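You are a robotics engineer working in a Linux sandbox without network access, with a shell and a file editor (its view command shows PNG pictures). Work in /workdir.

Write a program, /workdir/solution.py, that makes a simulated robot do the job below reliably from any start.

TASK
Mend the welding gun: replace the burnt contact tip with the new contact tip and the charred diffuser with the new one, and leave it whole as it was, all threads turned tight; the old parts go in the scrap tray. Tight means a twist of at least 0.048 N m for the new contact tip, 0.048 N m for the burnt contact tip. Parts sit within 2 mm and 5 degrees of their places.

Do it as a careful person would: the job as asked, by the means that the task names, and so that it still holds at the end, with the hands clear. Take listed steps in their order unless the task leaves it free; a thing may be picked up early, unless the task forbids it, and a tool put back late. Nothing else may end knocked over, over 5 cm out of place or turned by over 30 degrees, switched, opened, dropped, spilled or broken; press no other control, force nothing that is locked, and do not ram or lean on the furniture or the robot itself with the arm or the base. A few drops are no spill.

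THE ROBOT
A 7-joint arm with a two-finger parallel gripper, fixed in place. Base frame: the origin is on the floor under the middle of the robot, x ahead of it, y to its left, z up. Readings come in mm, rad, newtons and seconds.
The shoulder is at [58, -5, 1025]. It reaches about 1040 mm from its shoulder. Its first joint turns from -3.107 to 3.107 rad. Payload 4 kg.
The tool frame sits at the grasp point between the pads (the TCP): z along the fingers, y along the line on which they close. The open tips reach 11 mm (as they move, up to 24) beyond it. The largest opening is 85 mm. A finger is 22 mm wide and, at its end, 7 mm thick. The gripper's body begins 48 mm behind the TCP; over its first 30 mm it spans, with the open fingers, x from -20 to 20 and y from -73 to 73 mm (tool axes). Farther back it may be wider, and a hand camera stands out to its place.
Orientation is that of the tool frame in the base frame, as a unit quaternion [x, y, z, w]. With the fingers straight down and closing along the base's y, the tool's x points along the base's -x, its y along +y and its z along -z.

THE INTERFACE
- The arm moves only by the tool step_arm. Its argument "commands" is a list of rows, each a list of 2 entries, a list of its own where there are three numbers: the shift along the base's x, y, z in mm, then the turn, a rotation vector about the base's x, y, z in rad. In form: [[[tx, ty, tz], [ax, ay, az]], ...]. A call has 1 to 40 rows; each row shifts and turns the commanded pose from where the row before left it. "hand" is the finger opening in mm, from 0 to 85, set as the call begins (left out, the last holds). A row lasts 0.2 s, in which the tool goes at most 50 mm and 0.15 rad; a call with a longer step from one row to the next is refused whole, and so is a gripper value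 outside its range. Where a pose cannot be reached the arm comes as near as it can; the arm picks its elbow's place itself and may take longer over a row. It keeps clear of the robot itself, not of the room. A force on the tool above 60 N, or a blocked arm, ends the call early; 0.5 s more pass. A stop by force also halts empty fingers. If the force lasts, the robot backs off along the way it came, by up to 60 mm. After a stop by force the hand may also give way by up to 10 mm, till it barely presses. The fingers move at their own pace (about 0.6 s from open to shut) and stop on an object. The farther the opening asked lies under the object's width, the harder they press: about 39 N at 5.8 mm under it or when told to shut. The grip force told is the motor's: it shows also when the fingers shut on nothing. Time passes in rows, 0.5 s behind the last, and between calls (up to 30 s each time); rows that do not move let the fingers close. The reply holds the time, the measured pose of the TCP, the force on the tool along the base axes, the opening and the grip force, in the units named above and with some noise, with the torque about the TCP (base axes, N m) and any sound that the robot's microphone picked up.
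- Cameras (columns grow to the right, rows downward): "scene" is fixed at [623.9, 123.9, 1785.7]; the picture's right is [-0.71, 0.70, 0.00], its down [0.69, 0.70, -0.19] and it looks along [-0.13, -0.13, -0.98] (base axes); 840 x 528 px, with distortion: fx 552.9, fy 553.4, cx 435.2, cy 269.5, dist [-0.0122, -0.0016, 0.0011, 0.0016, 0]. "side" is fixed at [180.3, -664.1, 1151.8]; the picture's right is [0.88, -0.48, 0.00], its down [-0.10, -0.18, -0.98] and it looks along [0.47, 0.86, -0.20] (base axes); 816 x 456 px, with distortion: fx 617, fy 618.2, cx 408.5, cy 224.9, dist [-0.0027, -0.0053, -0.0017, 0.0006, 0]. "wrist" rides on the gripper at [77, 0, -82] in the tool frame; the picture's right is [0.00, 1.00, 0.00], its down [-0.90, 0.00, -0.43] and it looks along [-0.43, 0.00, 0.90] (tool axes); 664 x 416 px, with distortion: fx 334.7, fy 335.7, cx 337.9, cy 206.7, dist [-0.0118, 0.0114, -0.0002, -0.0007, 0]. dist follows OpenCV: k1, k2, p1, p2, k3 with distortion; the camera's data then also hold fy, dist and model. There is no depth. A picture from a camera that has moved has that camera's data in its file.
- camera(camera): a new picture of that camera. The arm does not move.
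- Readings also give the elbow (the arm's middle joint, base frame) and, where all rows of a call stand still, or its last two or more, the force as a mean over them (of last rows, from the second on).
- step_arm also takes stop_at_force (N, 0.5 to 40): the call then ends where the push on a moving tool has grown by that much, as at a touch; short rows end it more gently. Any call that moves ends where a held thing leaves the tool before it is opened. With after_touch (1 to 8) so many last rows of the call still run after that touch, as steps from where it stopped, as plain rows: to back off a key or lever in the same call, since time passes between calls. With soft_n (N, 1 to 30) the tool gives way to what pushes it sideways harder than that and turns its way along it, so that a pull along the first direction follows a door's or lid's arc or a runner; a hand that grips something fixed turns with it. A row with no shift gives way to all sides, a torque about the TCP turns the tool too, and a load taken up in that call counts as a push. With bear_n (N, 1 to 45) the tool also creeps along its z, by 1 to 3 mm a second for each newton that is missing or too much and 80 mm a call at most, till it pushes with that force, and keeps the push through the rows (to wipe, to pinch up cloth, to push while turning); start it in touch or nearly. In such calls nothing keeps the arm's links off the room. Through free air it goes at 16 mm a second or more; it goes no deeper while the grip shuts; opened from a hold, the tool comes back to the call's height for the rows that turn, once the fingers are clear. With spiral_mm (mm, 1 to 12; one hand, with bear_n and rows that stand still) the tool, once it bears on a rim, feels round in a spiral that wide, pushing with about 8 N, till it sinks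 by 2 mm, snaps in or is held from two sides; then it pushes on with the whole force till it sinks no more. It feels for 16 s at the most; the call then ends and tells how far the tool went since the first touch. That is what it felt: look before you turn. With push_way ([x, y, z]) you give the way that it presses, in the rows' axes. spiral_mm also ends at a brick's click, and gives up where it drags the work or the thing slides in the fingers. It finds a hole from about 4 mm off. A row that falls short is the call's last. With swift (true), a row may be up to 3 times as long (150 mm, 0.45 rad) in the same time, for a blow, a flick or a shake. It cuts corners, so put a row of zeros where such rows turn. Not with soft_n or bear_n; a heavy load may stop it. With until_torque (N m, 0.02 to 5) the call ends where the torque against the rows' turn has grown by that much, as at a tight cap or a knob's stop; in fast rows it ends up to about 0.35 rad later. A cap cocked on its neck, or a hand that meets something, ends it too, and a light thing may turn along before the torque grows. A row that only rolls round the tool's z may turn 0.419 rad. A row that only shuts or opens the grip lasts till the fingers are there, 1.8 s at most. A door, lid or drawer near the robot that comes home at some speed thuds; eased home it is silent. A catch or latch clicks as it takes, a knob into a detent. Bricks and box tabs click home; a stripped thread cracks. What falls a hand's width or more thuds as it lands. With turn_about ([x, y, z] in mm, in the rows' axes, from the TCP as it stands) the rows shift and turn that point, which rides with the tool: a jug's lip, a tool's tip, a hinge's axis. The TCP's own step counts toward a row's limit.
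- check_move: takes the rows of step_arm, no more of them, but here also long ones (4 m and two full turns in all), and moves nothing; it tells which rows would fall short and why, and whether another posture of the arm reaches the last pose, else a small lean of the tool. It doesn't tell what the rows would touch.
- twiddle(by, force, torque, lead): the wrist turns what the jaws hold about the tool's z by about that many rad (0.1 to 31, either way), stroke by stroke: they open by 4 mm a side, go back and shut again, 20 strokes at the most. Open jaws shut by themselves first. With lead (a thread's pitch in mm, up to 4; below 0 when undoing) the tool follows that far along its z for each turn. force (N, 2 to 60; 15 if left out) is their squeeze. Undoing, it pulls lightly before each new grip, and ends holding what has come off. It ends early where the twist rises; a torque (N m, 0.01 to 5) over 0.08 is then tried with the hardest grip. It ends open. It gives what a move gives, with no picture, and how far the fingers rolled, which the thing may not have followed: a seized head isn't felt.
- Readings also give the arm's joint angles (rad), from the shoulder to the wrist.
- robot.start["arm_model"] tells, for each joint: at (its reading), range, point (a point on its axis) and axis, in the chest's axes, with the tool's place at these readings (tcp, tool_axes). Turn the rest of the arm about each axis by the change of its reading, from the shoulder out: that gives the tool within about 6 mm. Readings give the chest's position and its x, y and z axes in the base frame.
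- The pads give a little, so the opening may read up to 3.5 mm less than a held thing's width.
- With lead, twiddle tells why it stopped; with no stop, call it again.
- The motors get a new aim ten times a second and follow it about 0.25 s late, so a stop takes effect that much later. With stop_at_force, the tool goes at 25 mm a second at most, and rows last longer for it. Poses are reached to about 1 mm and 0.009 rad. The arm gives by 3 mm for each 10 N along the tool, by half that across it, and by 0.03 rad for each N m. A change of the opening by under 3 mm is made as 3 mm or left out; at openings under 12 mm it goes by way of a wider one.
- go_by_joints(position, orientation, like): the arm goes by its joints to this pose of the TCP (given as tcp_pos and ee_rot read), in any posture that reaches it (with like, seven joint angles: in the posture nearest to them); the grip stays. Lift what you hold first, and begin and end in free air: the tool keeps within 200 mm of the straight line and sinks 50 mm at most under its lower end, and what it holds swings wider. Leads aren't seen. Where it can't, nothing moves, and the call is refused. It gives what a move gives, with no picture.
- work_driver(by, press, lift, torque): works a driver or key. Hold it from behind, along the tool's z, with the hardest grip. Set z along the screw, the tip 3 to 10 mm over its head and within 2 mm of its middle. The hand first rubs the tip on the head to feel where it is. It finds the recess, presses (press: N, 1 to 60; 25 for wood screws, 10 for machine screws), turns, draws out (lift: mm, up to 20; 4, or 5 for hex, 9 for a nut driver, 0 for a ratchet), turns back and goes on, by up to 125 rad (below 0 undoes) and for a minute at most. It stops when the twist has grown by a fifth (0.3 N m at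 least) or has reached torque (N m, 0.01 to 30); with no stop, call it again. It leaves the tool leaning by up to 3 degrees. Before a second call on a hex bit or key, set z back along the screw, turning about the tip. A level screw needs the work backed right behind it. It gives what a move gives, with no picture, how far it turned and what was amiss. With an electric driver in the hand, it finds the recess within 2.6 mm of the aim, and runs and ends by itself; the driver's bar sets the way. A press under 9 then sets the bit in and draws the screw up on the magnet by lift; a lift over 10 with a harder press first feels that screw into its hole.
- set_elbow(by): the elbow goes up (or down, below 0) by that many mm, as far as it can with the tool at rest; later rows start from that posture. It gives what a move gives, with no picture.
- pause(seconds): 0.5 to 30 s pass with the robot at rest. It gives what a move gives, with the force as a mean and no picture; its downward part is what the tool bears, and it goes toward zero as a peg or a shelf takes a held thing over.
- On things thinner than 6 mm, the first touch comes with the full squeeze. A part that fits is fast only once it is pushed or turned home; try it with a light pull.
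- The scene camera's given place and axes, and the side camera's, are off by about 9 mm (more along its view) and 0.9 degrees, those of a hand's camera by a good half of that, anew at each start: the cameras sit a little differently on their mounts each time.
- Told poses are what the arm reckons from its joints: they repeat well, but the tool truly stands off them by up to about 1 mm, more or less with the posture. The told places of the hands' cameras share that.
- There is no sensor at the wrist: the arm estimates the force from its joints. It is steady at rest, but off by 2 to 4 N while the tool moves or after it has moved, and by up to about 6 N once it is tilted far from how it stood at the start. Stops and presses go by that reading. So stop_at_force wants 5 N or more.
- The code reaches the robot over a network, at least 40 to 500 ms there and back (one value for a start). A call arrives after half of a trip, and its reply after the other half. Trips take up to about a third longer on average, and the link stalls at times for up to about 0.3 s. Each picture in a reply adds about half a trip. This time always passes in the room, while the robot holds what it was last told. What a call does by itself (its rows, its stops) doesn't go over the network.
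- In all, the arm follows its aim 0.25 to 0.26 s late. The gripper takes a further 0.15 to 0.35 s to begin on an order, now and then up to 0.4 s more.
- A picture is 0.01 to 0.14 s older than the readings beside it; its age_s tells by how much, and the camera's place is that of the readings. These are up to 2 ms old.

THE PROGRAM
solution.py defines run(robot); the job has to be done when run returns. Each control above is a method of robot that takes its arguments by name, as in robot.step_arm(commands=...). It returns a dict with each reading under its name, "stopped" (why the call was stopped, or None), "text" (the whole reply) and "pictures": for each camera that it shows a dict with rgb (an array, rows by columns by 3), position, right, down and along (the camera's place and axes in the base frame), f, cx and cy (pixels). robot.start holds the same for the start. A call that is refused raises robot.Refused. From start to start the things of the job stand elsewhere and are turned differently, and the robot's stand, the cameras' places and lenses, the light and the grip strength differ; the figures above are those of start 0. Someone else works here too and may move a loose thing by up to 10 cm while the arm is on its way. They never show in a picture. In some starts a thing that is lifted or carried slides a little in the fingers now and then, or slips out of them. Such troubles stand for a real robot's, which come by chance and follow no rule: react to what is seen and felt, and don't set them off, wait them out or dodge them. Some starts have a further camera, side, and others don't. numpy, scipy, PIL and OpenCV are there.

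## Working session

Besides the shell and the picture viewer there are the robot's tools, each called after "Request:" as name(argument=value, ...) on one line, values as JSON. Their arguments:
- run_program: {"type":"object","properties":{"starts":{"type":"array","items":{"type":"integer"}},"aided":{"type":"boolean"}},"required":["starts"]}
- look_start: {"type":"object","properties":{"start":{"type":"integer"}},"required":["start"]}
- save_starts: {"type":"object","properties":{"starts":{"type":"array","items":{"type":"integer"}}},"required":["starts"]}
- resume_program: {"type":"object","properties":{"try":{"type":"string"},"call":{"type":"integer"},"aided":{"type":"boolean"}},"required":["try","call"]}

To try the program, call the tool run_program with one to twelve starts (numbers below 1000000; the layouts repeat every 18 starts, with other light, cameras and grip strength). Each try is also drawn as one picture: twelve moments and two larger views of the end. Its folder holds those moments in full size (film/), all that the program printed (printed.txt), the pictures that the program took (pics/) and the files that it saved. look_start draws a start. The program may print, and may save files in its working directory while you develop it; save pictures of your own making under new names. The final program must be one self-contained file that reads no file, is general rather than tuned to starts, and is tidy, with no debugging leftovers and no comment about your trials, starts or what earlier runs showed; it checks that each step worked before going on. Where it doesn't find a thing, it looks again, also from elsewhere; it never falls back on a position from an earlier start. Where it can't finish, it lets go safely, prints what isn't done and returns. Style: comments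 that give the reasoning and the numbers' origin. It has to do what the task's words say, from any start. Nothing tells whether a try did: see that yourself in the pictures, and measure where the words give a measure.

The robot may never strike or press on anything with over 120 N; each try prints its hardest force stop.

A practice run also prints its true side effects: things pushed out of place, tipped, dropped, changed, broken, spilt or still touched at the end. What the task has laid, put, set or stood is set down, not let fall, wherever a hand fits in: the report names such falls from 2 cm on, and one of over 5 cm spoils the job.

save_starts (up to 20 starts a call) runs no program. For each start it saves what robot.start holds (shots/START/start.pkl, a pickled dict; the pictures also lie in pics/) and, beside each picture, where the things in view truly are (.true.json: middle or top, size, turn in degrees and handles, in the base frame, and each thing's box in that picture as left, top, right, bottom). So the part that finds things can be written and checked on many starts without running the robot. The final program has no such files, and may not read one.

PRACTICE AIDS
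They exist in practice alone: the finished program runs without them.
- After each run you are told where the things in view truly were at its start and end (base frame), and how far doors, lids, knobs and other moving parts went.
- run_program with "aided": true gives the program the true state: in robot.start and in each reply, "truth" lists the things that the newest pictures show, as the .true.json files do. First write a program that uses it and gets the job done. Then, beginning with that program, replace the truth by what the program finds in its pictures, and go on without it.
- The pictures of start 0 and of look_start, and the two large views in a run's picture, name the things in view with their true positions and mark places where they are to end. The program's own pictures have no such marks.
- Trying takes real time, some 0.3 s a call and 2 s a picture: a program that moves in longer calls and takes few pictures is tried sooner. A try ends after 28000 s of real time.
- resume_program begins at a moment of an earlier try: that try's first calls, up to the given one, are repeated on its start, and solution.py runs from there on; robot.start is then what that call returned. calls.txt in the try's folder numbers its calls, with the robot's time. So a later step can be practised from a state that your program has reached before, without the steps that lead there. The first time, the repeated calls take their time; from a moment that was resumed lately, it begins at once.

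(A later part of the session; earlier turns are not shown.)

```bash
cd /workdir && wc -l p1.py p2.py p3.py dev.py mk.sh && cat mk.sh && cat p1.py
```

```text
  403 p1.py
  253 p2.py
  799 p3.py
   75 dev.py
    2 mk.sh
 1532 total
cat p1.py p2.py p3.py > full.py
cat full.py dev.py $1 > solution.py
"""Mend the welding gun: swap its contact tip and its diffuser.

The nozzle is pulled off and stood on the bench, the burnt tip is unscrewed and
the charred diffuser lifted off, both into the scrap tray. The new diffuser goes
on, the new tip is stood in its bore and screwed tight, and the nozzle is pressed
home. Everything is found with the hand's camera, which is calibrated first.

Lengths are in mm, angles in degrees unless a name or comment says otherwise.
"""
import functools
import itertools
import math
from dataclasses import dataclass

import cv2
import numpy as np
from scipy.ndimage import distance_transform_edt, label, maximum_filter
from scipy.optimize import least_squares, minimize
from scipy.spatial.transform import Rotation

UP = np.array([0.0, 0.0, 1.0])


class Trouble(Exception):
    """A step that can't be done; the text says what is amiss."""


# ---------------------------------------------------------------- the things

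@dataclass(frozen=True)
class Part:
    """A turned part, measured in close pictures. Its axis runs from foot to head."""
    name: str
    profile: tuple   # (height above the foot, radius) along the outside
    bores: tuple     # radius of the opening in the foot and in the head, 0 for none
    hold: float      # the height at which it is gripped
    seat: float      # how far its foot stands over the bench when it is home on the gun
    travel: float    # how far it has to rise from there to be free of the gun
    started: float   # up to how far over its seat it is properly on, if not yet home
    bare_foot: float   # how much of its foot the fingers must leave free to put it on
    tints: tuple     # its colours, in the terms of View.tint
    spread: tuple    # how far light and sheen move them
    holes: float = 0.0   # height of a ring of holes, where only that tells head from foot

    @property
    def length(self):
        return self.profile[-1][0]

    @property
    def radius(self):
        return max(r for _, r in self.profile)

    def likeness(self, tints):
        """From 0 to 1, how much each of these tints looks like the part."""
        away = [(((tints - np.float32(t)) / np.float32(self.spread)) ** 2).sum(-1) for t in self.tints]
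        return np.exp(-0.5 * np.min(away, 0))


TIP = dict(profile=((0, 3), (8, 3), (8, 6), (30, 6), (33.5, 4.8), (36, 2.8)),
           bores=(0, 0), hold=22, seat=134, travel=8, started=7, bare_foot=6.5)
SLEEVE = dict(profile=((0, 9.5), (22, 9.5)),
              bores=(7, 7), hold=11, seat=118, travel=24, started=4, bare_foot=-12)
NEW_TIP = Part("new contact tip", **TIP, tints=((.58, -.3, -.25),), spread=(.2, .16, .6))
OLD_TIP = Part("burnt contact tip", **TIP, tints=((.15, .1, -.9),), spread=(.1, .1, .45))
NEW_DIFFUSER = Part("new diffuser", **SLEEVE, tints=((.135, .07, .15),), spread=(.05, .06, .45),
                    holes=13.7)
OLD_DIFFUSER = Part("charred diffuser", **SLEEVE, tints=((.27, .04, -.6),), spread=(.1, .1, .45))
# The nozzle is dull metal: it mirrors the bench where it stands and the ceiling where it lies.
NOZZLE = Part("gas nozzle", profile=((0, 12.5), (52, 12.5), (76, 10.5)),
              bores=(10, 8), hold=40, seat=96, travel=74, started=18, bare_foot=0,
              tints=((.07, -.07, -.47), (.15, .0, -.3)), spread=(.05, .045, .25))

THREAD_PITCH = 1.25
TRAY_SIZE, TRAY_WALL, TRAY_FLOOR = (150, 110), 28, 4


@dataclass
class Pose:
    """Where a part is: its middle and the unit vector from its foot to its head."""
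    middle: np.ndarray
    axis: np.ndarray
    score: float = 0.0

    @property
    def standing(self):
        return abs(self.axis[2]) > 0.7

    def at(self, part, height):
        """The point of the part's axis at that height above its foot."""
        return self.middle + (height - part.length / 2) * self.axis


def unit(v):
    return v / max(np.linalg.norm(v), 1e-9)


def heading(angle):
    return np.array([math.cos(math.radians(angle)), math.sin(math.radians(angle)), 0.0])


def bearing(v):
    return math.degrees(math.atan2(v[1], v[0]))


# ------------------------------------------------------------------ the hand

def fingertip(opening):
    """How far the tips lie beyond the TCP: they swing on 57 mm links."""
    return math.sqrt(57.15 ** 2 - (opening / 2 - 4.9) ** 2) - 32.6


def finger_boxes(opening):
    """Pads, finger backs and knuckles as (x, y, z) ranges in the tool frame."""
    y, z = opening / 2, fingertip(opening)
    boxes = [((-11, 11), (y, y + 7), (z - 38, z)),
             ((-8, 8), (y, y + 12), (z - 45, z - 6)),
             ((-18, 18), (y, y + 32), (z - 62, z - 36))]
    return boxes + [(x, (-b, -a), z) for x, (a, b), z in boxes]


# --------------------------------------------------------------------- seeing

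GREY = (.14, .11)      # the tint of white and grey things


def log_colour(rgb):
    """log red/green, log blue/green and log brightness: gain and cast only shift these."""
    c = np.log(cv2.GaussianBlur(rgb.astype(np.float32), (0, 0), 0.7) + 4)
    return np.dstack([c[..., 0] - c[..., 1], c[..., 2] - c[..., 1], c.mean(2)])


def sample(image, px):
    """The image's values at pixel positions px[..., 2], zero outside of it."""
    count = px.size // 2
    grid = np.zeros((count // 256 + 1, 256, 2), np.float32)   # remap wants a picture-like map
    grid.reshape(-1, 2)[:count] = px.reshape(-1, 2)
    values = cv2.remap(image, grid, None, cv2.INTER_LINEAR)
    return values.reshape(grid.size // 2, -1)[:count].reshape(px.shape[:-1] + image.shape[2:])


class View:
    """A picture of the hand's camera with the pose of the tool that took it."""

    LENS_AT = np.array([77.0, 0.0, -82.0])   # the camera's nominal place on the tool

    def __init__(self, picture, tcp, tool, opening):
        self.colour = log_colour(picture["rgb"])
        self.glare = self.colour[..., 2] > math.log(248)
        self.tcp, self.tool, self.opening = tcp, tool, opening
        self.lens = np.array([[picture["f"], 0, picture["cx"]],
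                              [0, picture.get("fy", picture["f"]), picture["cy"]], [0, 0, 1]])
        self.dist = np.array(picture.get("dist", np.zeros(5)), float)
        self.told_axes = Rotation.from_matrix(np.column_stack(
            [picture["right"], picture["down"], picture["along"]])).as_matrix()
        self.mount(np.zeros(6))

    def mount(self, error):
        """Take account of the mount's error: a shift in tool axes, a turn (rad) in its own."""
        self.eye = self.tcp + self.tool @ (self.LENS_AT + error[:3])
        self.axes = self.told_axes @ Rotation.from_rotvec(error[3:]).as_matrix()

    def develop(self, error, bench_colour):
        """Work out the tint (colour less the bench's) and which pixels the fingers leave."""
        self.mount(error)
        self.tint = self.colour - bench_colour.astype(np.float32)
        self.tint[self.glare, :2] = GREY     # the camera's cast is lost where it is dazzled
        self.clear = np.ones(self.tint.shape[:2], np.float32)
        for box in finger_boxes(self.opening):
            corners = self.tcp + np.array(list(itertools.product(*box))) @ self.tool.T
            cv2.fillConvexPoly(self.clear, cv2.convexHull(self.project(corners).astype(np.int32)), 0)
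        self.clear = cv2.erode(self.clear, np.ones((7, 7)))
        return self

    def usable(self, in_hand):
        """1 where a part can show: between the pads too, if they are holding it."""
        return np.ones_like(self.clear) if in_hand else self.clear

    def project(self, points):
        c = (points - self.eye) @ self.axes
        depth = np.maximum(c[..., 2], 1.0)
        # Far outside the picture the distortion's polynomial would fold points back in.
        x, y = np.clip(c[..., 0] / depth, -2, 2), np.clip(c[..., 1] / depth, -2, 2)
        k1, k2, p1, p2, k3 = self.dist
        r = x * x + y * y
        g = 1 + r * (k1 + r * (k2 + r * k3))
        u = x * g + 2 * p1 * x * y + p2 * (r + 2 * x * x)
        v = y * g + 2 * p2 * x * y + p1 * (r + 2 * y * y)
        return np.stack([u * self.lens[0, 0] + self.lens[0, 2],
                         v * self.lens[1, 1] + self.lens[1, 2]], -1)

    def bench(self):
        """1 where the green top shows; the cuts lie half way to grey and to the nozzle's olive."""
        red, blue, light = cv2.split(cv2.blur(self.tint, (3, 3)))
        return ((red < .075) & (red - blue < .085) & (blue < .1) & (light > -1.0)).astype(np.float32)

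    def red(self):
        """1 on the red of the tray and the gun's handle; copper and wood lack its blue."""
        red, blue, _ = cv2.split(self.tint)
        return ((red > .4) & (blue > -.02)).astype(np.float32)


def bench_colour(views):
    """The median of the greenish pixels: the top's two ratios sum to -.3, grey's to 0."""
    colours = np.concatenate([v.colour[::4, ::4].reshape(-1, 3) for v in views])
    green = colours[colours[:, 0] + colours[:, 1] < -.16]
    if len(green) < 0.05 * len(colours):
        raise Trouble("no bench in view")
    return np.median(green, 0)


# ---------------------------------------------------------------- calibration

class Matches:
    """Spots that two pictures share; the two rays of each must meet."""

    def __init__(self, views):
        self.views = views
        spots = [self.spots(v) for v in views]
        rows = []
        for i, j in itertools.combinations(range(len(views)), 2):
            (px, rays_i, looks_i), (_, rays_j, looks_j) = spots[i], spots[j]
            for best, second in cv2.BFMatcher().knnMatch(looks_i, looks_j, k=2):
                if best.distance < 0.8 * second.distance:
                    a, b = best.queryIdx, best.trainIdx
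                    rows.append((i, j, px[a], rays_i[a], rays_j[b]))
        self.columns = [np.array(c) for c in zip(*rows)]
        # The told mount is good to some 10 mm at the bench: wider misses are mismatches.
        _, miss, depths, sine = self.meet(np.zeros(6))
        keep = (np.abs(miss) < 12) & (depths.min(0) > 150) & (depths.max(0) < 900) & (sine > .15)
        self.columns = [c[keep] for c in self.columns]

    @staticmethod
    def spots(view):
        """SIFT spots, with the contrast evened out so that the bench's mottle counts too."""
        light = view.colour[..., 2]
        even = 128 + 110 * np.tanh((light - cv2.GaussianBlur(light, (0, 0), 12)) / 0.2)
        sift = cv2.SIFT_create(1500, contrastThreshold=0.015, enable_precise_upscale=True)
        keys, looks = sift.detectAndCompute(even.astype(np.uint8), None)
        px = np.array([k.pt for k in keys])
        flat = cv2.undistortPoints(px[:, None], view.lens, view.dist)[:, 0]
        return px, np.column_stack([flat, np.ones(len(flat))]), looks

    def meet(self, error):
        """Per match: the point, the rays' miss in pixels, both depths, their angle's sine."""
        for view in self.views:
            view.mount(error)
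        i, j, _, a, b = self.columns
        axes = np.array([v.axes for v in self.views])
        eyes = np.array([v.eye for v in self.views])
        a, b = np.einsum("nij,nj->ni", axes[i], a), np.einsum("nij,nj->ni", axes[j], b)
        base, normal = eyes[j] - eyes[i], np.cross(a, b)
        sine = np.linalg.norm(normal, axis=1) + 1e-9
        depths = np.array([(np.cross(base, ray) * normal).sum(1) for ray in (b, a)]) / sine ** 2
        miss = (base * normal).sum(1) / sine * self.views[0].lens[0, 0] / np.hypot(*depths)
        return eyes[i] + depths[0][:, None] * a, miss, depths, sine


def shift_by_pads(views, error):
    """Refine the camera's place on the bright side faces of the wide open pads.

    Far spots fix the camera's turn well but its place only to 2 mm. The pads stand
    still in the mean of the pictures, and grips are aimed relative to them.
    """
    light = np.mean([v.colour[..., 2] for v in views], 0)
    inside, outside = [], []
    for side in (-1, 1):
        # The face lies at x = 11, |y| from 43.8 to 48.8, and ends at z = -27.
        edges = [((43.8, z), (.3, 0)) for z in np.linspace(-25, 3, 20)]
        edges += [((48.8, z), (-.3, 0)) for z in np.linspace(-25, -3, 20)]
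        edges += [((y, -27), (0, .3)) for y in np.linspace(44.5, 48.1, 14)]
        for (y, z), (dy, dz) in edges:
            inside.append((11, side * (y + dy), z + dz))
            outside.append((11, side * (y - dy), z - dz))
    view = views[0]
    view.mount(error)

    def contrast(shifts):
        shifts = np.atleast_2d(shifts)[:, None]
        bright, dark = (sample(light, view.project(view.tcp + (np.array(p) - shifts) @ view.tool.T))
                        for p in (inside, outside))
        return np.tanh((bright - dark) / 0.4).mean(1)

    shifts = np.array(list(itertools.product(np.arange(-4.8, 4.9, 0.4), repeat=3)))
    shift, cost = polish(lambda s: -contrast(s)[0], shifts[contrast(shifts).argmax()], [.3] * 3)
    return shift if cost < -0.4 else np.zeros(3)


def polish(cost, start, steps):
    """The nearby minimum of cost and its value; steps are the first trial steps."""
    simplex = np.asarray(start, float) + np.vstack([np.zeros(len(steps)), np.diag(steps)])
    best = minimize(cost, start, method="Nelder-Mead",
                    options=dict(initial_simplex=simplex, xatol=0.03, fatol=1e-3, maxfev=250))
    return best.x, best.fun


def calibrate(views):
    """The mount's error, the bench's colour and its rough height, from a sweep of views."""
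    colour, matches = bench_colour(views), Matches(views)
    if len(matches.columns[0]) < 60:
        raise Trouble("too little in view to calibrate the camera")
    error = np.zeros(6)
    for scale in (3, 1, 0.5):
        error = least_squares(lambda e: matches.meet(e)[1], error, loss="cauchy", f_scale=scale,
                              x_scale=[1, 1, 1, .003, .003, .003]).x
    for _ in range(2):
        error[:3] += shift_by_pads(views, error)
        error[3:] = least_squares(lambda turn: matches.meet(np.r_[error[:3], turn])[1], error[3:],
                                  loss="cauchy", f_scale=0.5, x_scale=.003).x
    points, miss, _, _ = matches.meet(error)
    first, _, px, _, _ = matches.columns
    on_bench = np.zeros(len(px), bool)
    for i, view in enumerate(views):
        green = view.develop(error, colour).bench()
        on_bench[first == i] = sample(green, px[first == i]) > 0.5
    heights = points[on_bench & (np.abs(miss) < 1.5), 2]
    if len(heights) < 10:
        raise Trouble("the bench's height can't be made out")
    crowd = (np.abs(heights[:, None] - heights) < 3).sum(1)
    return error, colour, np.median(heights[np.abs(heights - heights[crowd.argmax()]) < 4])


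# ------------------------------------------------------------- fitting a part

def outline(part, pose, eye):
    """The edges of a part as seen from eye: points, and the outward direction at each."""
    foot = pose.at(part, 0)
    eye_height = (eye - foot) @ pose.axis
    toward = eye - foot - eye_height * pose.axis
    eye_off = np.linalg.norm(toward)
    toward = unit(toward)
    h, r = np.array([(0, 0), *part.profile, (part.length, 0)], float).T
    dh, dr = np.diff(h), np.diff(r)
    # Each face, the two ends among them, is turned to the eye within this angle of its side.
    graze = np.arccos(((dh * r[:-1] + dr * (eye_height - h[:-1])) / (dh * eye_off + 1e-9)).clip(-1, 1))
    rows = []     # height, radius, angle round the axis (rad), and 1 on a ring

    def spread(start, end, length):
        count = max(round(length / 2.4), 1)      # a point every 2.4 mm
        return [start + (end - start) * (k + .5) / count for k in range(count)]

    def ring(height, radius, first, last):
        if (last - first) * radius > 1:
            rows.extend((height, radius, a, 1) for a in spread(first, last, (last - first) * radius))

    for i in range(len(dh)):
        if dh[i] and 0 < graze[i] < math.pi:
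            rows += [(h[i] + t * dh[i], r[i] + t * dr[i], graze[i], 0) for t in spread(0, 1, dh[i])]
        if i and dr[i - 1] * dh[i] >= dh[i - 1] * dr[i]:
            # A sharp rim shows wherever a face of it does, a soft bend only against the background.
            first, last = sorted(graze[i - 1:i + 1])
            ring(h[i], r[i], first if dh[i] and dh[i - 1] else 0, last)
    ring(0, part.bores[0], 0, graze[0])
    ring(part.length, part.bores[1], 0, graze[-1])
    heights, radii, angles, on_ring = np.vstack([rows, np.multiply(rows, [1, 1, -1, 1])]).T
    radial = np.cos(angles)[:, None] * toward + np.sin(angles)[:, None] * np.cross(pose.axis, toward)
    points = foot + heights[:, None] * pose.axis + radii[:, None] * radial
    normals = np.cross(np.where(on_ring[:, None], np.cross(pose.axis, radial), pose.axis), points - eye)
    # Seen from the head's side, a tip's shoulder hides some of its thread.
    shoulder = h[r.argmax()]
    share = (shoulder - heights) / np.maximum(eye_height - heights, 1e-6)
    passing = np.linalg.norm(points + share[:, None] * (eye - points) - pose.at(part, shoulder), axis=1)
    shown = (share <= 0) | (share > 1) | (passing > part.radius)
    return points[shown], (normals / np.linalg.norm(normals, axis=1, keepdims=True))[shown]


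def edge_score(part, pose, views, shifts=np.zeros((1, 3)), reach=1.0, in_hand=False):
    """From 0 to 1, how clearly the part's outline shows, for each shift of its pose.

    Colours are compared `reach` pixels to either side of the outline.
    """
    total, count = np.zeros(len(shifts)), np.zeros(len(shifts))
    for view in views:
        points, normals = outline(part, pose, view.eye)
        step = normals * reach * ((points - view.eye) @ view.axes[:, 2:]) / view.lens[0, 0]
        points = points + shifts[:, None]
        a, b = view.project(points + step), view.project(points - step)
        usable = view.usable(in_hand)
        seen = np.minimum(sample(usable, a), sample(usable, b)) > 0.99
        # Colour ratios change about half as much across an edge as brightness does.
        jump = np.linalg.norm((sample(view.tint, a) - sample(view.tint, b)) * (2, 2, 1), axis=-1)
        total += (seen * jump / (jump + 0.3)).sum(1) / seen.shape[1]
        count += seen.mean(1)
    return total / np.maximum(count, 0.7)


def skin(part, pose, eye, heights, angles):
    """Points on a part's side: a row for each height, angles counted from the eye's side."""
    toward = unit(np.cross(pose.axis, np.cross(eye - pose.middle, pose.axis)))
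    angles = np.radians(angles)[:, None]
    radial = np.cos(angles) * toward + np.sin(angles) * np.cross(pose.axis, toward)
    heights = np.asarray(heights, float)[:, None, None]
    radii = np.interp(heights, *zip(*part.profile))
    return pose.at(part, heights) + radii * radial


def skin_tints(part, pose, views, in_hand=False):
    """The tints seen on the side of the part, where no finger is in the way."""
    tints = []
    for view in views:
        heights = np.linspace(.25, .85, 7) * part.length
        px = view.project(skin(part, pose, view.eye, heights, [-40, -20, 0, 20, 40]))
        tints.append(sample(view.tint, px)[sample(view.usable(in_hand), px) > .99])
    return np.concatenate(tints)
```

```bash
cd /workdir && cat p2.py
```

```text
def scored(part, pose, views, in_hand=False):
    """The pose with a score from 0 to 1, which needs both the outline and the colour."""
    tints = skin_tints(part, pose, views, in_hand)
    colour = part.likeness(tints).mean() if len(tints) else 0
    edges = edge_score(part, pose, views, in_hand=in_hand)[0]
    return Pose(pose.middle, pose.axis, edges * math.sqrt(colour))


def hole_depth(part, pose, views):
    """How much darker than their surroundings the spots are where the holes should be."""
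    depths = []
    for view in views:
        heights = part.holes + np.array([-2.5, 0, 2.5])
        px = view.project(skin(part, pose, view.eye, heights, np.arange(-48, 49, 4)))
        if sample(view.clear, px).min() > .99:
            below, ring, above = sample(view.tint, px)[..., 2]
            depths.append((np.minimum(below, above) - ring).max())
    return np.mean(depths or [0])


def refine(part, rough, views, span=4.5, rises=(0,)):
    """The best fitting pose within span of a rough one; its height is free among rises."""
    steps = np.arange(-span, span + .1, 1.5)
    shifts = np.array(list(itertools.product(steps, steps, rises)))

    def posed(x):
        axis = rough.axis if rough.standing else heading(bearing(rough.axis) + x[3])
        return Pose(rough.middle + x[:3], axis)

    turns = [0] if rough.standing else [0, -7, 7]
    coarse = np.array([edge_score(part, posed(np.r_[0, 0, 0, t]), views, shifts, 1.5) for t in turns])
    turn, shift = np.unravel_index(coarse.argmax(), coarse.shape)
    start = np.r_[shifts[shift], turns[turn]]
    free = np.diag([.5, .5, .5, 2])[[True, True, len(rises) > 1, not rough.standing]]
    x, _ = polish(lambda x: -edge_score(part, posed(start + x @ free), views)[0],
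                  np.zeros(len(free)), np.ones(len(free)))
    return scored(part, posed(start + x @ free), views)


def either_way(part, rough, views):
    """As refine, for a part that was found by its colour and may be the other way round."""
    one, other = (refine(part, Pose(rough.middle, rough.axis * s), views, span=1.5 * (part.length // 6 + 1))
                  for s in (1, -1))
    if part.holes:
        # A standing part is taken as upright unless the holes speak clearly against it.
        lead = 0.05 if one.standing else 0
        return one if hole_depth(part, one, views) + lead > hole_depth(part, other, views) else other
    return one if one.score + 0.01 * one.standing > other.score else other


def fit_in_hand(part, expected, view):
    """A held part's pose in the tool frame. Between flat pads it can only slide and pivot."""
    def posed(dx, dz, turn):
        axis = Rotation.from_euler("y", turn, degrees=True).apply(expected.axis)
        return Pose(expected.at(part, part.hold) + [dx, 0, dz] - (part.hold - part.length / 2) * axis, axis)

    def seen(pose):
        return Pose(view.tcp + view.tool @ pose.middle, view.tool @ pose.axis)

    def doubt(dx, dz, turn):
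        # One picture shows distance poorly, so a slide has to be borne out by the outline.
        return 0.012 * np.sqrt(0.5 + dx ** 2 + dz ** 2 + (turn / 3) ** 2)

    dx, dz = np.array(list(itertools.product(np.arange(-9, 9.1, 1.0), repeat=2))).T
    shifts = np.column_stack([dx, 0 * dx, dz]) @ view.tool.T
    turns = np.arange(-24, 25, 3)
    coarse = np.array([edge_score(part, seen(posed(0, 0, t)), [view], shifts, 2.0, True) - doubt(dx, dz, t)
                       for t in turns])
    turn, shift = np.unravel_index(coarse.argmax(), coarse.shape)
    x, _ = polish(lambda x: doubt(*x) - edge_score(part, seen(posed(*x)), [view], in_hand=True)[0],
                  [dx[shift], dz[shift], turns[turn]], [.4, .4, 1])
    pose = posed(*x)
    return Pose(pose.middle, pose.axis, scored(part, seen(pose), [view], True).score)


# ------------------------------------------------------- the bench from above

CELL = 2.0
CORNER = np.array([250.0, -600.0])      # the grid covers all that the arm reaches ahead of it
GRID = CORNER + CELL * np.indices((400, 650)).transpose(1, 2, 0)


def cells(points):
    """The grid indices under these points."""
    index = np.rint((np.asarray(points)[..., :2] - CORNER) / CELL).astype(int)
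    return index[..., 0].clip(0, GRID.shape[0] - 1), index[..., 1].clip(0, GRID.shape[1] - 1)


def outside(points, middle, angle, size):
    """How far points lie outside of a turned rectangle; below 0 inside."""
    offset = points[..., :2] - middle[:2]
    return np.maximum(np.abs(offset @ heading(angle)[:2]) - size[0] / 2,
                      np.abs(offset @ heading(angle + 90)[:2]) - size[1] / 2)


def from_above(views, images, height):
    """For each cell at that height, the images' sum and the number of views that see it."""
    points = np.dstack([GRID, np.full(GRID.shape[:2], height)])
    sums = sum(sample(np.dstack([image * view.clear, view.clear]), view.project(points))
               for view, image in zip(views, images))
    return sums[..., 0], sums[..., 1]


def best_boxes(values, size, angles, area, count):
    """Places in area where a rectangle stands out most: (contrast, middle, angle) for each."""
    band = 3 + size[1] / 6
    reach = int((math.hypot(*size) / 2 + 2 * band) / CELL)
    offsets = CELL * (np.indices((2 * reach + 1,) * 2).transpose(1, 2, 0) - reach)
    contrasts = []
    for angle in angles:
        out = outside(offsets, np.zeros(2), angle, size)
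        inside, ring = out < 0, (out > 1) & (out < 1 + band)
        contrasts.append(cv2.filter2D(values, -1, inside / inside.sum() - ring / ring.sum()))
    best, which = np.max(contrasts, 0) * area, np.argmax(contrasts, 0)
    peaks = np.argwhere((best == maximum_filter(best, int(size[0] / CELL))) & (best > 0.04))
    peaks = sorted(map(tuple, peaks), key=lambda cell: -best[cell])[:count]
    return [(best[cell], GRID[cell], angles[which[cell]]) for cell in peaks]


def rough_poses(part, views, level, area, lying=True):
    """Where the views agree on the part's colour and size, standing or lying at that level."""
    # Being unlike the bench helps where shade or glare spoil a part's own colour.
    images = [np.maximum(part.likeness(view.tint), 0.5 * (1 - view.bench())) for view in views]

    def agreed(height):
        total, count = from_above(views, images, level + height)
        return total / np.maximum(count, 1.5)

    width = 2 * part.radius
    upright = np.mean([agreed(share * part.length) for share in (.3, .5, .7)], 0)
    poses = [Pose(np.r_[xy, level + part.length / 2], UP)
             for _, xy, _ in best_boxes(upright, (.85 * width, .85 * width), [0], area, 4)]
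    if lying:
        flat = best_boxes(agreed(part.radius), (.9 * part.length, width), range(0, 180, 12), area, 4)
        poses += [Pose(np.r_[xy, level + part.radius], heading(angle)) for _, xy, angle in flat]
    return poses


class Bench:
    """What is known of the bench: its level, where it is bare, and how high things stand."""

    def __init__(self, views, level):
        self.level = level
        self.gun = self.tray = None      # each (position, heading) once it is found
        self.parts = {}                  # where each part was last seen or left
        self.bare = np.zeros(GRID.shape[:2], bool)
        self.top = np.zeros(GRID.shape[:2], bool)
        self.update(views)

    def update(self, views):
        """A cell is bare if any view shows it so, since tall things hide the top behind them."""
        votes, count = from_above(views, [view.bench() for view in views], self.level)
        self.bare = (votes > 0.5) | (self.bare & (count < 1.5))
        patches, _ = label((votes > 0.6 * count) & (count > 1.5) | self.top)
        if patches.any():
            largest = np.argwhere(patches == np.bincount(patches[patches > 0]).argmax())
            hull = cv2.convexHull(largest[:, ::-1].astype(np.int32))
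            self.top = cv2.fillConvexPoly(self.top.astype(np.uint8), hull, 1).astype(bool)

    def find_gun(self, nozzle):
        """The gun's plate runs from under the nozzle, 180 mm along its handle."""
        strip = np.array(list(itertools.product(range(40, 180, 5), range(-33, 34, 3))))
        covered = [1 - self.bare[cells(nozzle + strip @ [heading(a), heading(a + 90)])].mean()
                   for a in range(360)]
        self.gun = np.r_[nozzle[:2], self.level], int(np.argmax(covered))

    def find_tray(self, views):
        """Look for the tray; its score is the share of red in its outline, less that round it."""
        total, count = from_above(views, [view.red() for view in views], self.level + TRAY_WALL / 2)
        found = best_boxes(total / np.maximum(count, 1), TRAY_SIZE, range(0, 180, 5), self.top, 1)
        if not found or found[0][0] < 0.55:
            return False
        self.tray = np.r_[found[0][1], self.level], found[0][2]
        return True

    def seat(self, part):
        return Pose(self.gun[0] + (part.seat + part.length / 2) * UP, UP)

    def on_gun(self, pose):
        offset = pose.middle - self.gun[0]
        return np.hypot(*offset[:2]) < 30 and offset[2] > NOZZLE.seat

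    def in_tray(self, pose):
        low = pose.middle[2] < self.level + TRAY_WALL
        return low and outside(pose.middle, *self.tray, TRAY_SIZE) < -5

    def along_gun(self, start, end, width):
        """The cells of a strip along the gun, counted from its nozzle."""
        position, angle = self.gun
        return outside(GRID, position + heading(angle) * (start + end) / 2, angle, (end - start, width)) < 0

    def floors(self):
        """The height of what a part may rest on: the top, the gun's 8 mm plate, the tray."""
        heights = np.where(self.along_gun(-31, 182, 72), 8.0, 0.0)
        if self.tray:
            heights[outside(GRID, *self.tray, TRAY_SIZE) < 2] = TRAY_FLOOR
        return heights

    def footprint(self, part, pose, margin):
        size = (2 * part.radius if pose.standing else part.length, 2 * part.radius)
        if pose.standing:
            return np.linalg.norm(GRID - pose.middle[:2], axis=2) < part.radius + margin
        return outside(GRID, pose.middle, bearing(pose.axis), size) < margin

    def heights(self, without=None, torch=True):
        """How high things reach in each cell, but for one part and perhaps the gun's torch."""
        heights = self.floors()
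        if self.tray:
            heights[np.abs(outside(GRID, *self.tray, TRAY_SIZE) + 2) < 5] = TRAY_WALL
        # The neck and handle lie 85 mm high; the cable comes down behind them.
        for strip in ((-13, 60, 26), (50, 230, 54), (230, 320, 70)):
            heights[self.along_gun(*strip)] = 85
        # Between the robot and the top's edge is only air.
        strange = ~self.bare & (heights == 0) & (GRID[..., 0] > np.percentile(GRID[self.top, 0], 2))
        loose = [(part, pose) for part, pose in self.parts.items() if not self.on_gun(pose)]
        for part, pose in loose:
            # Two views leave a small hidden patch round a standing part.
            strange &= ~self.footprint(part, pose, 1 + part.radius / 2)
        # Strange things count as 30 mm high; wide ones rise as steeply as the leaning leaflet.
        heights[strange] = (1.9 * CELL * distance_transform_edt(strange))[strange].clip(30, 280)
        for part, pose in loose:
            if part != without:
                top = pose.middle[2] - self.level + (part.length / 2 if pose.standing else part.radius)
                under = self.footprint(part, pose, 1)
                heights[under] = np.maximum(heights[under], top)
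        if torch:
            heights[self.footprint(NOZZLE, self.seat(NOZZLE), 1)] = NOZZLE.seat + NOZZLE.length + 8
        return self.level + heights

    def search(self, part, views, near=None):
        """The part's likely poses on the bench or in the tray, the best first."""
        # The leaflet, which has the parts' pictures on it, is told by its rise and left out.
        tall = self.heights(without=part, torch=False) > self.level + 90
        area = self.top & (CELL * distance_transform_edt(~tall) > 50)
        area &= np.linalg.norm(GRID, axis=2) < 920      # beyond this no grip reaches
        if near is not None:
            area &= np.linalg.norm(GRID - near[:2], axis=2) < 130
        floors = self.floors()
        poses = [either_way(part, Pose(rough.middle + floors[cells(rough.middle)] * UP, rough.axis), views)
                 for rough in rough_poses(part, views, self.level, area)]
        return sorted(poses, key=lambda pose: -pose.score)

    def free_spot(self, part):
        """An open place to put a part, near the gun but with room for the hand all round."""
        open_top = self.top & self.bare & (self.heights(without=part) <= self.level)
        room = CELL * distance_transform_edt(open_top)
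        from_gun = np.linalg.norm(GRID - self.gun[0][:2], axis=2)
        # Room counts up to 80 mm, the hand's half width. The camera sticks out 100 mm.
        merit = 10 * room.clip(0, 80) - np.abs(from_gun - 140)
        merit -= 3 * (np.linalg.norm(GRID, axis=2) - 680).clip(0)    # well within reach
        return np.r_[GRID[np.unravel_index(merit.argmax(), merit.shape)], self.level]
```

```bash
cd /workdir && sed -n 1,420p p3.py
```

```text
# -------------------------------------------------------------------- the arm

STILL = [[0, 0, 0], [0, 0, 0]]
WIDE = 85


class Slip(Exception):
    """The part is not in the fingers, or not where it was seen: it has to be found anew."""


@dataclass
class Stance:
    """A pose of the tool, with its fingers closing level.

    The camera is on the side opposite to yaw. Pitch leans the fingers away from the
    camera's side, so -90 is a level hand with the camera on top. Yaw is not wrapped:
    the last joint can't turn round and round.
    """
    position: np.ndarray
    yaw: float
    pitch: float = 0.0

    def tool(self):
        ahead = heading(self.yaw)
        cos, sin, _ = heading(self.pitch)
        return np.column_stack([-cos * ahead - sin * UP, heading(self.yaw + 90), sin * ahead - cos * UP])

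    @classmethod
    def putting(cls, in_tool, at, yaw, pitch):
        """The stance that brings a point of the tool frame to a point of the room."""
        return cls(at - cls(at, yaw, pitch).tool @ in_tool, yaw, pitch)

    def raised(self, by):
        return Stance(self.position + by * UP, self.yaw, self.pitch)

    def place(self, points):
        return self.position + points @ self.tool.T

    def in_room(self, held):
        return Pose(self.place(held.middle), self.tool @ held.axis)

    def in_hand(self, pose):
        """A part's pose in the tool frame once the pads have centred it between them."""
        flat = np.array([1, 0, 1])
        return Pose((pose.middle - self.position) @ self.tool * flat, unit(pose.axis @ self.tool * flat))


def lean(held):
    """How far a held part's head is turned from the wrist toward the camera's side.

    Pitching the tool by as much the other way stands the part upright.
    """
    return math.degrees(math.atan2(held.axis[0], -held.axis[2]))


def wrap(angle):
    return (angle + 180) % 360 - 180


def line(corners):
    """Stances along these corners, near enough together for a row each (150 mm a second)."""
    way = [corners[0]]
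    for a, b in zip(corners, corners[1:]):
        shift, yaw, pitch = b.position - a.position, b.yaw - a.yaw, b.pitch - a.pitch
        count = max(math.ceil(max(np.linalg.norm(shift) / 30, math.hypot(yaw, pitch) / 7)), 1)
        way += [Stance(a.position + t * shift, a.yaw + t * yaw, a.pitch + t * pitch)
                for t in np.arange(1, count + 1) / count]
    return way


class Arm:
    """The robot's calls, with the newest readings and what the fingers hold."""

    def __init__(self, robot):
        self.robot, self.reading = robot, robot.start
        self.shoulder = np.array(robot.start["chest position"]) + [60, 0, 0]
        self.part = self.held = None     # the part in the fingers, its pose in the tool frame
        self.meant_yaw = 0.0

    @property
    def position(self):
        return np.array(self.reading["tcp_pos"], float)

    @property
    def tool(self):
        return Rotation.from_quat(self.reading["ee_rot"]).as_matrix()

    @property
    def opening(self):
        return self.reading["gripper_width"]

    @property
    def stance(self):
        tool = self.tool
        yaw = bearing(tool[:, 1]) - 90
        pitch = math.degrees(math.atan2(tool[:, 2] @ heading(yaw), -tool[2, 2]))
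        # With the fingers about straight down, the last joint tells the whole turns.
        wound = self.middle_yaw(self.position) + math.degrees(self.reading["joint angles"][6])
        near = wound if abs(pitch) < 10 else self.meant_yaw
        return Stance(self.position, near + wrap(yaw - near), pitch)

    def middle_yaw(self, position):
        """The yaw at which the last joint is in the middle of its range."""
        return bearing(position - self.shoulder) + 180

    def reaches(self, stance):
        """The wrist, 310 mm behind the TCP, gets 735 mm from the shoulder at the most."""
        return 300 < np.linalg.norm(stance.position - 310 * stance.tool[:, 2] - self.shoulder) < 728

    def call(self, control, **arguments):
        self.reading = getattr(self.robot, control)(**arguments)
        if self.part and ("left the tool" in self.reading["text"] or self.opening < self.part.radius):
            self.part = self.held = None
            raise Slip
        return self.reading

    def rows(self, way):
        """Rows from the measured pose on, so that no error of an earlier move is kept."""
        rows, position, tool = [], self.position, self.tool
        for stance in way:
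            turn = Rotation.from_matrix(stance.tool @ tool.T).as_rotvec()
            rows.append([(stance.position - position).tolist(), turn.tolist()])
            position, tool = stance.position, stance.tool
        return rows

    def can_follow(self, way):
        if not all(map(self.reaches, way)):
            return False
        coarse = way[::-1][::len(way) // 40 + 1][::-1]
        return "fall short" not in self.robot.check_move(commands=self.rows(coarse))["text"]

    def follow(self, way):
        """Go along stances through free air. A call turns less than half a turn."""
        for first in range(0, len(way), 24):
            stretch = way[first:first + 24]
            self.meant_yaw = stretch[len(stretch) // 2].yaw
            self.call("step_arm", commands=self.rows(stretch) + [STILL])
            self.meant_yaw = stretch[-1].yaw
            if np.linalg.norm(self.position - stretch[-1].position) > 15:
                raise Trouble(f"the arm was held up on its way ({self.reading['stopped']})")

    def settle(self, stance):
        """Go the last bit to a stance; the joints stick by up to 1 mm, so it may take some nudges."""
        for _ in range(4):
            turn = Rotation.from_matrix(stance.tool @ self.tool.T).magnitude()
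            if np.abs(stance.position - self.position).max() < 0.45 and turn < 0.008:
                break
            self.follow(line([self.stance, stance])[1:])

    def rise(self, by, step=10, **options):
        """Straight up, or down if below 0, with no correction that might push sideways."""
        count = min(math.ceil(abs(by) / step) or 1, 39)
        return self.call("step_arm", commands=[[[0, 0, by / count], [0, 0, 0]]] * count + [STILL], **options)

    def feel_down(self, height):
        """Lower the TCP to that height or to a touch; 7 N is safely over the reading's drift."""
        self.rise(height - self.position[2], step=4, stop_at_force=7)

    def bear_down(self, force, **options):
        return self.call("step_arm", commands=[STILL] * 8, bear_n=force, push_way=[0, 0, -1], **options)

    def set_hand(self, opening):
        self.call("step_arm", commands=[STILL] * 2, hand=opening)

    def grip(self, part, pose):
        self.set_hand(0)
        if abs(self.opening - 2 * part.radius) > 3.5:
            raise Slip
        self.part, self.held = part, self.stance.in_hand(pose)

    def release(self):
        """Let go and say where the part was left."""
        part, pose = self.part, self.stance.in_room(self.held)
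        self.part = self.held = None
        self.set_hand(finger_gap(part))
        return pose

    def view(self):
        picture = self.robot.camera(camera="wrist")["pictures"]["wrist"]
        return View(picture, self.position, self.tool, self.opening)


def finger_gap(part):
    """The opening to go over a part: 7 mm to spare on either side."""
    return 2 * part.radius + 14


# ------------------------------------------------------------------- planning

# The rest of the hand as (x, y, z) ranges in the tool frame, measured in side views:
# links, knuckles, palm, plug, camera, camera housing, wrist.
BODY_BOXES = (((-18, 18), (-55, 55), (-50, -28)), ((-20, 20), (-73, 73), (-100, -48)),
              ((-37, 37), (-37, 37), (-170, -100)), ((-53, -30), (-17, 17), (-118, -83)),
              ((37, 98), (-17, 17), (-118, -80)), ((33, 78), (-45, 45), (-167, -137)),
              ((-46, 46), (-46, 46), (-360, -170)))


def box_points(box, spacing):
    """Points all over the faces of a box."""
    ticks = [np.linspace(low, high, math.ceil((high - low) / spacing) + 1) for low, high in box]
    points = np.array(list(itertools.product(*ticks)))
    return points[np.isclose(points[:, :, None], box).any((1, 2))]


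@functools.cache
def hand_points(*openings):
    """The hand's surface in the tool frame, with its fingers at each of these openings."""
    fingers = [box_points(box, 8) for opening in openings for box in finger_boxes(opening)]
    return np.concatenate(fingers + [box_points(box, 16) for box in BODY_BOXES])


def part_points(part, held):
    r = part.radius
    across, side, height = box_points(((-r, r), (-r, r), (0, part.length)), 8).T[:, :, None]
    return held.at(part, height) + across * np.cross(held.axis, [0, 1, 0]) + side * [0, 1, 0]


def widened(heights, margin):
    return maximum_filter(heights, 2 * round(margin / CELL) + 1)


def sunk(points, heights):
    """How far the worst of these points lies under the heights."""
    return (heights[cells(points)] - points[:, 2]).max()


class Room:
    """Judges how closely points come to what stands on the bench."""

    def __init__(self, heights):
        self.maps = [(widened(heights, margin), cost) for margin, cost in ((0, 25), (2, 8), (6, 2), (12, 0))]

    def cost(self, points):
        cost = math.inf
        for heights, price in self.maps:
            if sunk(points, heights) > -1:
                break
            cost = price
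        return cost


def ranked(options):
    """The stances of (cost, stance) pairs, cheapest first, one for each way of turning the tool."""
    best = {}
    for cost, stance in sorted(options, key=lambda option: option[0]):
        if cost < math.inf:
            best.setdefault((round(stance.yaw), round(stance.pitch)), stance)
    return list(best.values())


class Planner:
    """Chooses stances and ways that keep the hand, and what it holds, off everything else."""

    def __init__(self, arm, bench):
        self.arm, self.bench = arm, bench

    def yaws(self, position, angles=range(0, 360, 15)):
        """These angles as yaws within the last joint's range, each with a small cost for the turn."""
        middle, now = self.arm.middle_yaw(position), self.arm.stance.yaw
        yaws = [middle + wrap(angle - middle) for angle in angles]
        return [(yaw, abs(yaw - now) / 200 + max(abs(yaw - middle) - 130, 0) / 10)
                for yaw in yaws if abs(yaw - middle) < 172]

    def clear_heights(self, without=None):
        """What the hand stays over in travel: 16 mm covers the corners that the lagging arm cuts."""
        return widened(self.bench.heights(without), 16) + 16

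    def go(self, stances, lift=0.0, opening=None):
        """Travel to `lift` over the first of these stances that the arm can reach, and return it."""
        arm = self.arm
        points = hand_points(round(arm.opening), opening or round(arm.opening))
        if arm.part:
            points = np.concatenate([points, part_points(arm.part, arm.held)])
        start, heights = arm.stance, self.clear_heights(arm.part)
        for stance in stances[:12]:
            goal = stance.raised(lift)
            # Far out the arm can't rise much, so it may have to draw in to turn the hand.
            for corners in ([start, goal], [start, self.drawn_in(start), self.drawn_in(goal), goal]):
                way = self.over(corners, points, heights)
                if arm.can_follow(way + [stance]):
                    arm.follow(way)
                    if opening and abs(arm.opening - opening) > 3:
                        arm.set_hand(opening)
                    return stance
        return None

    def drawn_in(self, stance):
        out = (stance.position - self.arm.shoulder) * [1, 1, 0]
        return Stance(stance.position - unit(out) * max(np.linalg.norm(out) - 520, 0), stance.yaw, stance.pitch)

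    @staticmethod
    def over(corners, points, heights):
        """The way along the corners, lifted in one arch that is no higher than it has to be."""
        straight = line(corners)
        low = np.array([stance.position[2] for stance in straight])
        high = low + maximum_filter([max(sunk(s.place(points), heights), 0.0) for s in straight], 3)
        arch = np.minimum(np.maximum.accumulate(high), np.maximum.accumulate(high[::-1])[::-1])
        lifted = [stance.raised(by) for stance, by in zip(straight, arch - low)]
        # A corner that comes twice is a row of rest, which keeps the ends of the way upright.
        return line([corners[0], lifted[0], *lifted, lifted[-1], corners[-1]])[1:]

    def lookouts(self, point, distance, unlike=None):
        """Stances with a free view of a point, and 30 degrees from the view `unlike`, if given."""
        arm = self.arm
        points = hand_points(round(arm.opening) if arm.part else WIDE)
        heights, clear, options = self.bench.heights(arm.part), self.clear_heights(arm.part), []
        for (yaw, cost), pitch, back in itertools.product(self.yaws(point, range(0, 360, 30)),
                                                          (0, -25, 25), (0, 25, 50, 100, 150)):
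            stance = Stance.putting([0, 0, distance + back], point, yaw, pitch)
            sight = unit(stance.place(View.LENS_AT) - point)
            if unlike is not None and sight @ unit(unlike.eye - point) > math.cos(math.radians(30)):
                continue
            hidden = sunk(point + np.arange(45, 150, 5)[:, None] * sight, heights) > 0
            if arm.reaches(stance.raised(20)) and sunk(stance.place(points), clear) <= 0:
                options.append((cost + back / 10 + abs(pitch) / 4 + 30 * hidden, stance))
        return ranked(options)

    def grips(self, part, pose, for_gun):
        """Stances to take a part. With for_gun, those from which it can go right on come first."""
        on_gun = self.bench.on_gun(pose)
        room = Room(self.bench.heights(without=part, torch=not on_gun))
        points, tip = hand_points(finger_gap(part), 2 * part.radius), fingertip(2 * part.radius)
        hold = pose.at(part, part.hold)
        # The fingertips stay 2 mm over what the part rests on.
        spare = hold[2] - pose.middle[2] + (part.length / 2 if pose.standing else part.radius) - 2
        angles = range(0, 360, 15) if pose.standing else bearing(pose.axis) + np.array([0, 180])
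        pitches = [0] if on_gun else [0, -12, 12, -24, 24, -35, 35, -45, 45]
        options = []
        for (yaw, turn_cost), pitch, across, deepest in itertools.product(
                self.yaws(hold, angles), pitches, [0] if on_gun else [0, -4, 4, -8, 8], (8, 0)):
            cos, sin, _ = heading(pitch)
            depth = min(deepest, (spare - 11 * abs(sin) + across * sin) / cos)
            stance = Stance.putting([across, 0, tip - depth], hold, yaw, pitch)
            held = stance.in_hand(pose)
            cost = turn_cost + abs(pitch) / 6 + abs(across) / 2 + self.hold_cost(part, held, for_gun)
            if cost < math.inf and self.arm.reaches(stance.raised(hover(part, pose, stance))):
                options.append((cost + room.cost(stance.place(points)), stance))
        return ranked(options)

    @staticmethod
    def hold_cost(part, held, for_gun):
        """Low where the pads cover much of the part's full width, and can put it on the gun."""
        tip = fingertip(2 * part.radius)
        full = [height for height, radius in part.profile if radius == part.radius]
        x, _, z = held.at(part, np.arange(full[0], full[-1], 0.5)[:, None]).T
        covered = 0.5 * ((np.abs(x) < 11) & (z < tip - 1) & (z > tip - 37)).sum()
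        if covered < 5:
            return math.inf
        cost = max(18 - covered, 0)
        if for_gun and not ready_for_gun(part, held):
            # It will have to be laid down first, which takes a hand within 50 degrees of upright.
            cost += 60 if abs(lean(held)) < 140 else math.inf
        return cost

    def on_seat(self):
        """Stances that hold the part upright on its seat."""
        arm, seat = self.arm, self.bench.seat(self.arm.part)
        room = Room(self.bench.heights(without=arm.part, torch=False))
        points, options = hand_points(finger_gap(arm.part)), []
        for yaw, cost in self.yaws(seat.middle):
            stance = Stance.putting(arm.held.middle, seat.middle, yaw, -lean(arm.held))
            # The arm is neither folded nor stretched with its wrist 580 mm from the shoulder.
            strain = abs(np.linalg.norm(stance.place(np.array([0, 0, -310])) - arm.shoulder) - 580) / 20
            options.append((cost + strain + 3 * room.cost(stance.place(points)), stance))
        return ranked(options)

    def at_rest(self, spot, for_gun):
        """Stances that rest the held part on a spot; with for_gun, so that a better grip can follow."""
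        arm, part = self.arm, self.arm.part
        room, points = Room(self.bench.heights(without=part)), hand_points(finger_gap(part), 2 * part.radius)
        options = []
        for (yaw, cost), tilt in itertools.product(self.yaws(spot), (0, 90, -90, 180)):
            pitch = wrap(tilt - lean(arm.held))
            middle = spot + UP * (part.radius if tilt % 180 else part.length / 2)
            stance = Stance.putting(arm.held.middle, middle, yaw, pitch)
            # Where the fingers would touch first, the part is let down the last few mm.
            drop = max(spot[2] + 1.5 - stance.place(points)[:, 2].min(), 0)
            axis = stance.tool @ arm.held.axis
            awkward = axis[2] < -0.7 or axis @ unit(arm.shoulder - spot) > 0.7
            if abs(pitch) < 55 and drop < 12:
                cost += abs(pitch) / 6 + 3 * drop + room.cost(stance.raised(drop).place(points))
                options.append((cost + 100 * (for_gun and awkward), stance.raised(drop)))
        return ranked(options)


def ready_for_gun(part, held):
    """Whether a hand that holds the part so can put it on: not from below, nor by its foot."""
    corners = np.array([[x, 0, fingertip(2 * part.radius)] for x in (-11, 11)])
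    return -40 < lean(held) < 105 and ((corners - held.at(part, 0)) @ held.axis).min() > part.bare_foot


def hover(part, pose, stance):
    """How far over a grip the fingertips are 20 mm clear of the part's top."""
    top = pose.middle[2] + (part.length / 2 if pose.standing else part.radius)
    return top + 20 - stance.place(hand_points(finger_gap(part)))[:, 2].min()


# -------------------------------------------------------------------- the job

def stances(*rows):
    return [Stance(np.array([x, y, 1090.0]), yaw, pitch) for x, y, yaw, pitch in rows]


# Two tours high over the bench, on which every part of it is seen from several sides.
TOURS = (stances((500, -120, 90, -20), (500, 100, 90, 0), (560, -60, 180, -20),
                 (540, 240, 180, -30), (480, 330, 270, -20), (500, 100, 270, 0)),
         stances((380, -330, 60, -15), (600, -200, 130, -30), (400, -40, 180, -10), (620, 60, 180, -40),
                 (400, 250, 200, -10), (560, 380, 240, -30), (380, 440, 300, -15)))
SURE = 0.3      # the score from which a close look is believed
TRIES = 8


class Job:
    def __init__(self, robot):
        self.arm = Arm(robot)
        self.bench = self.planner = self.calibration = None
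```

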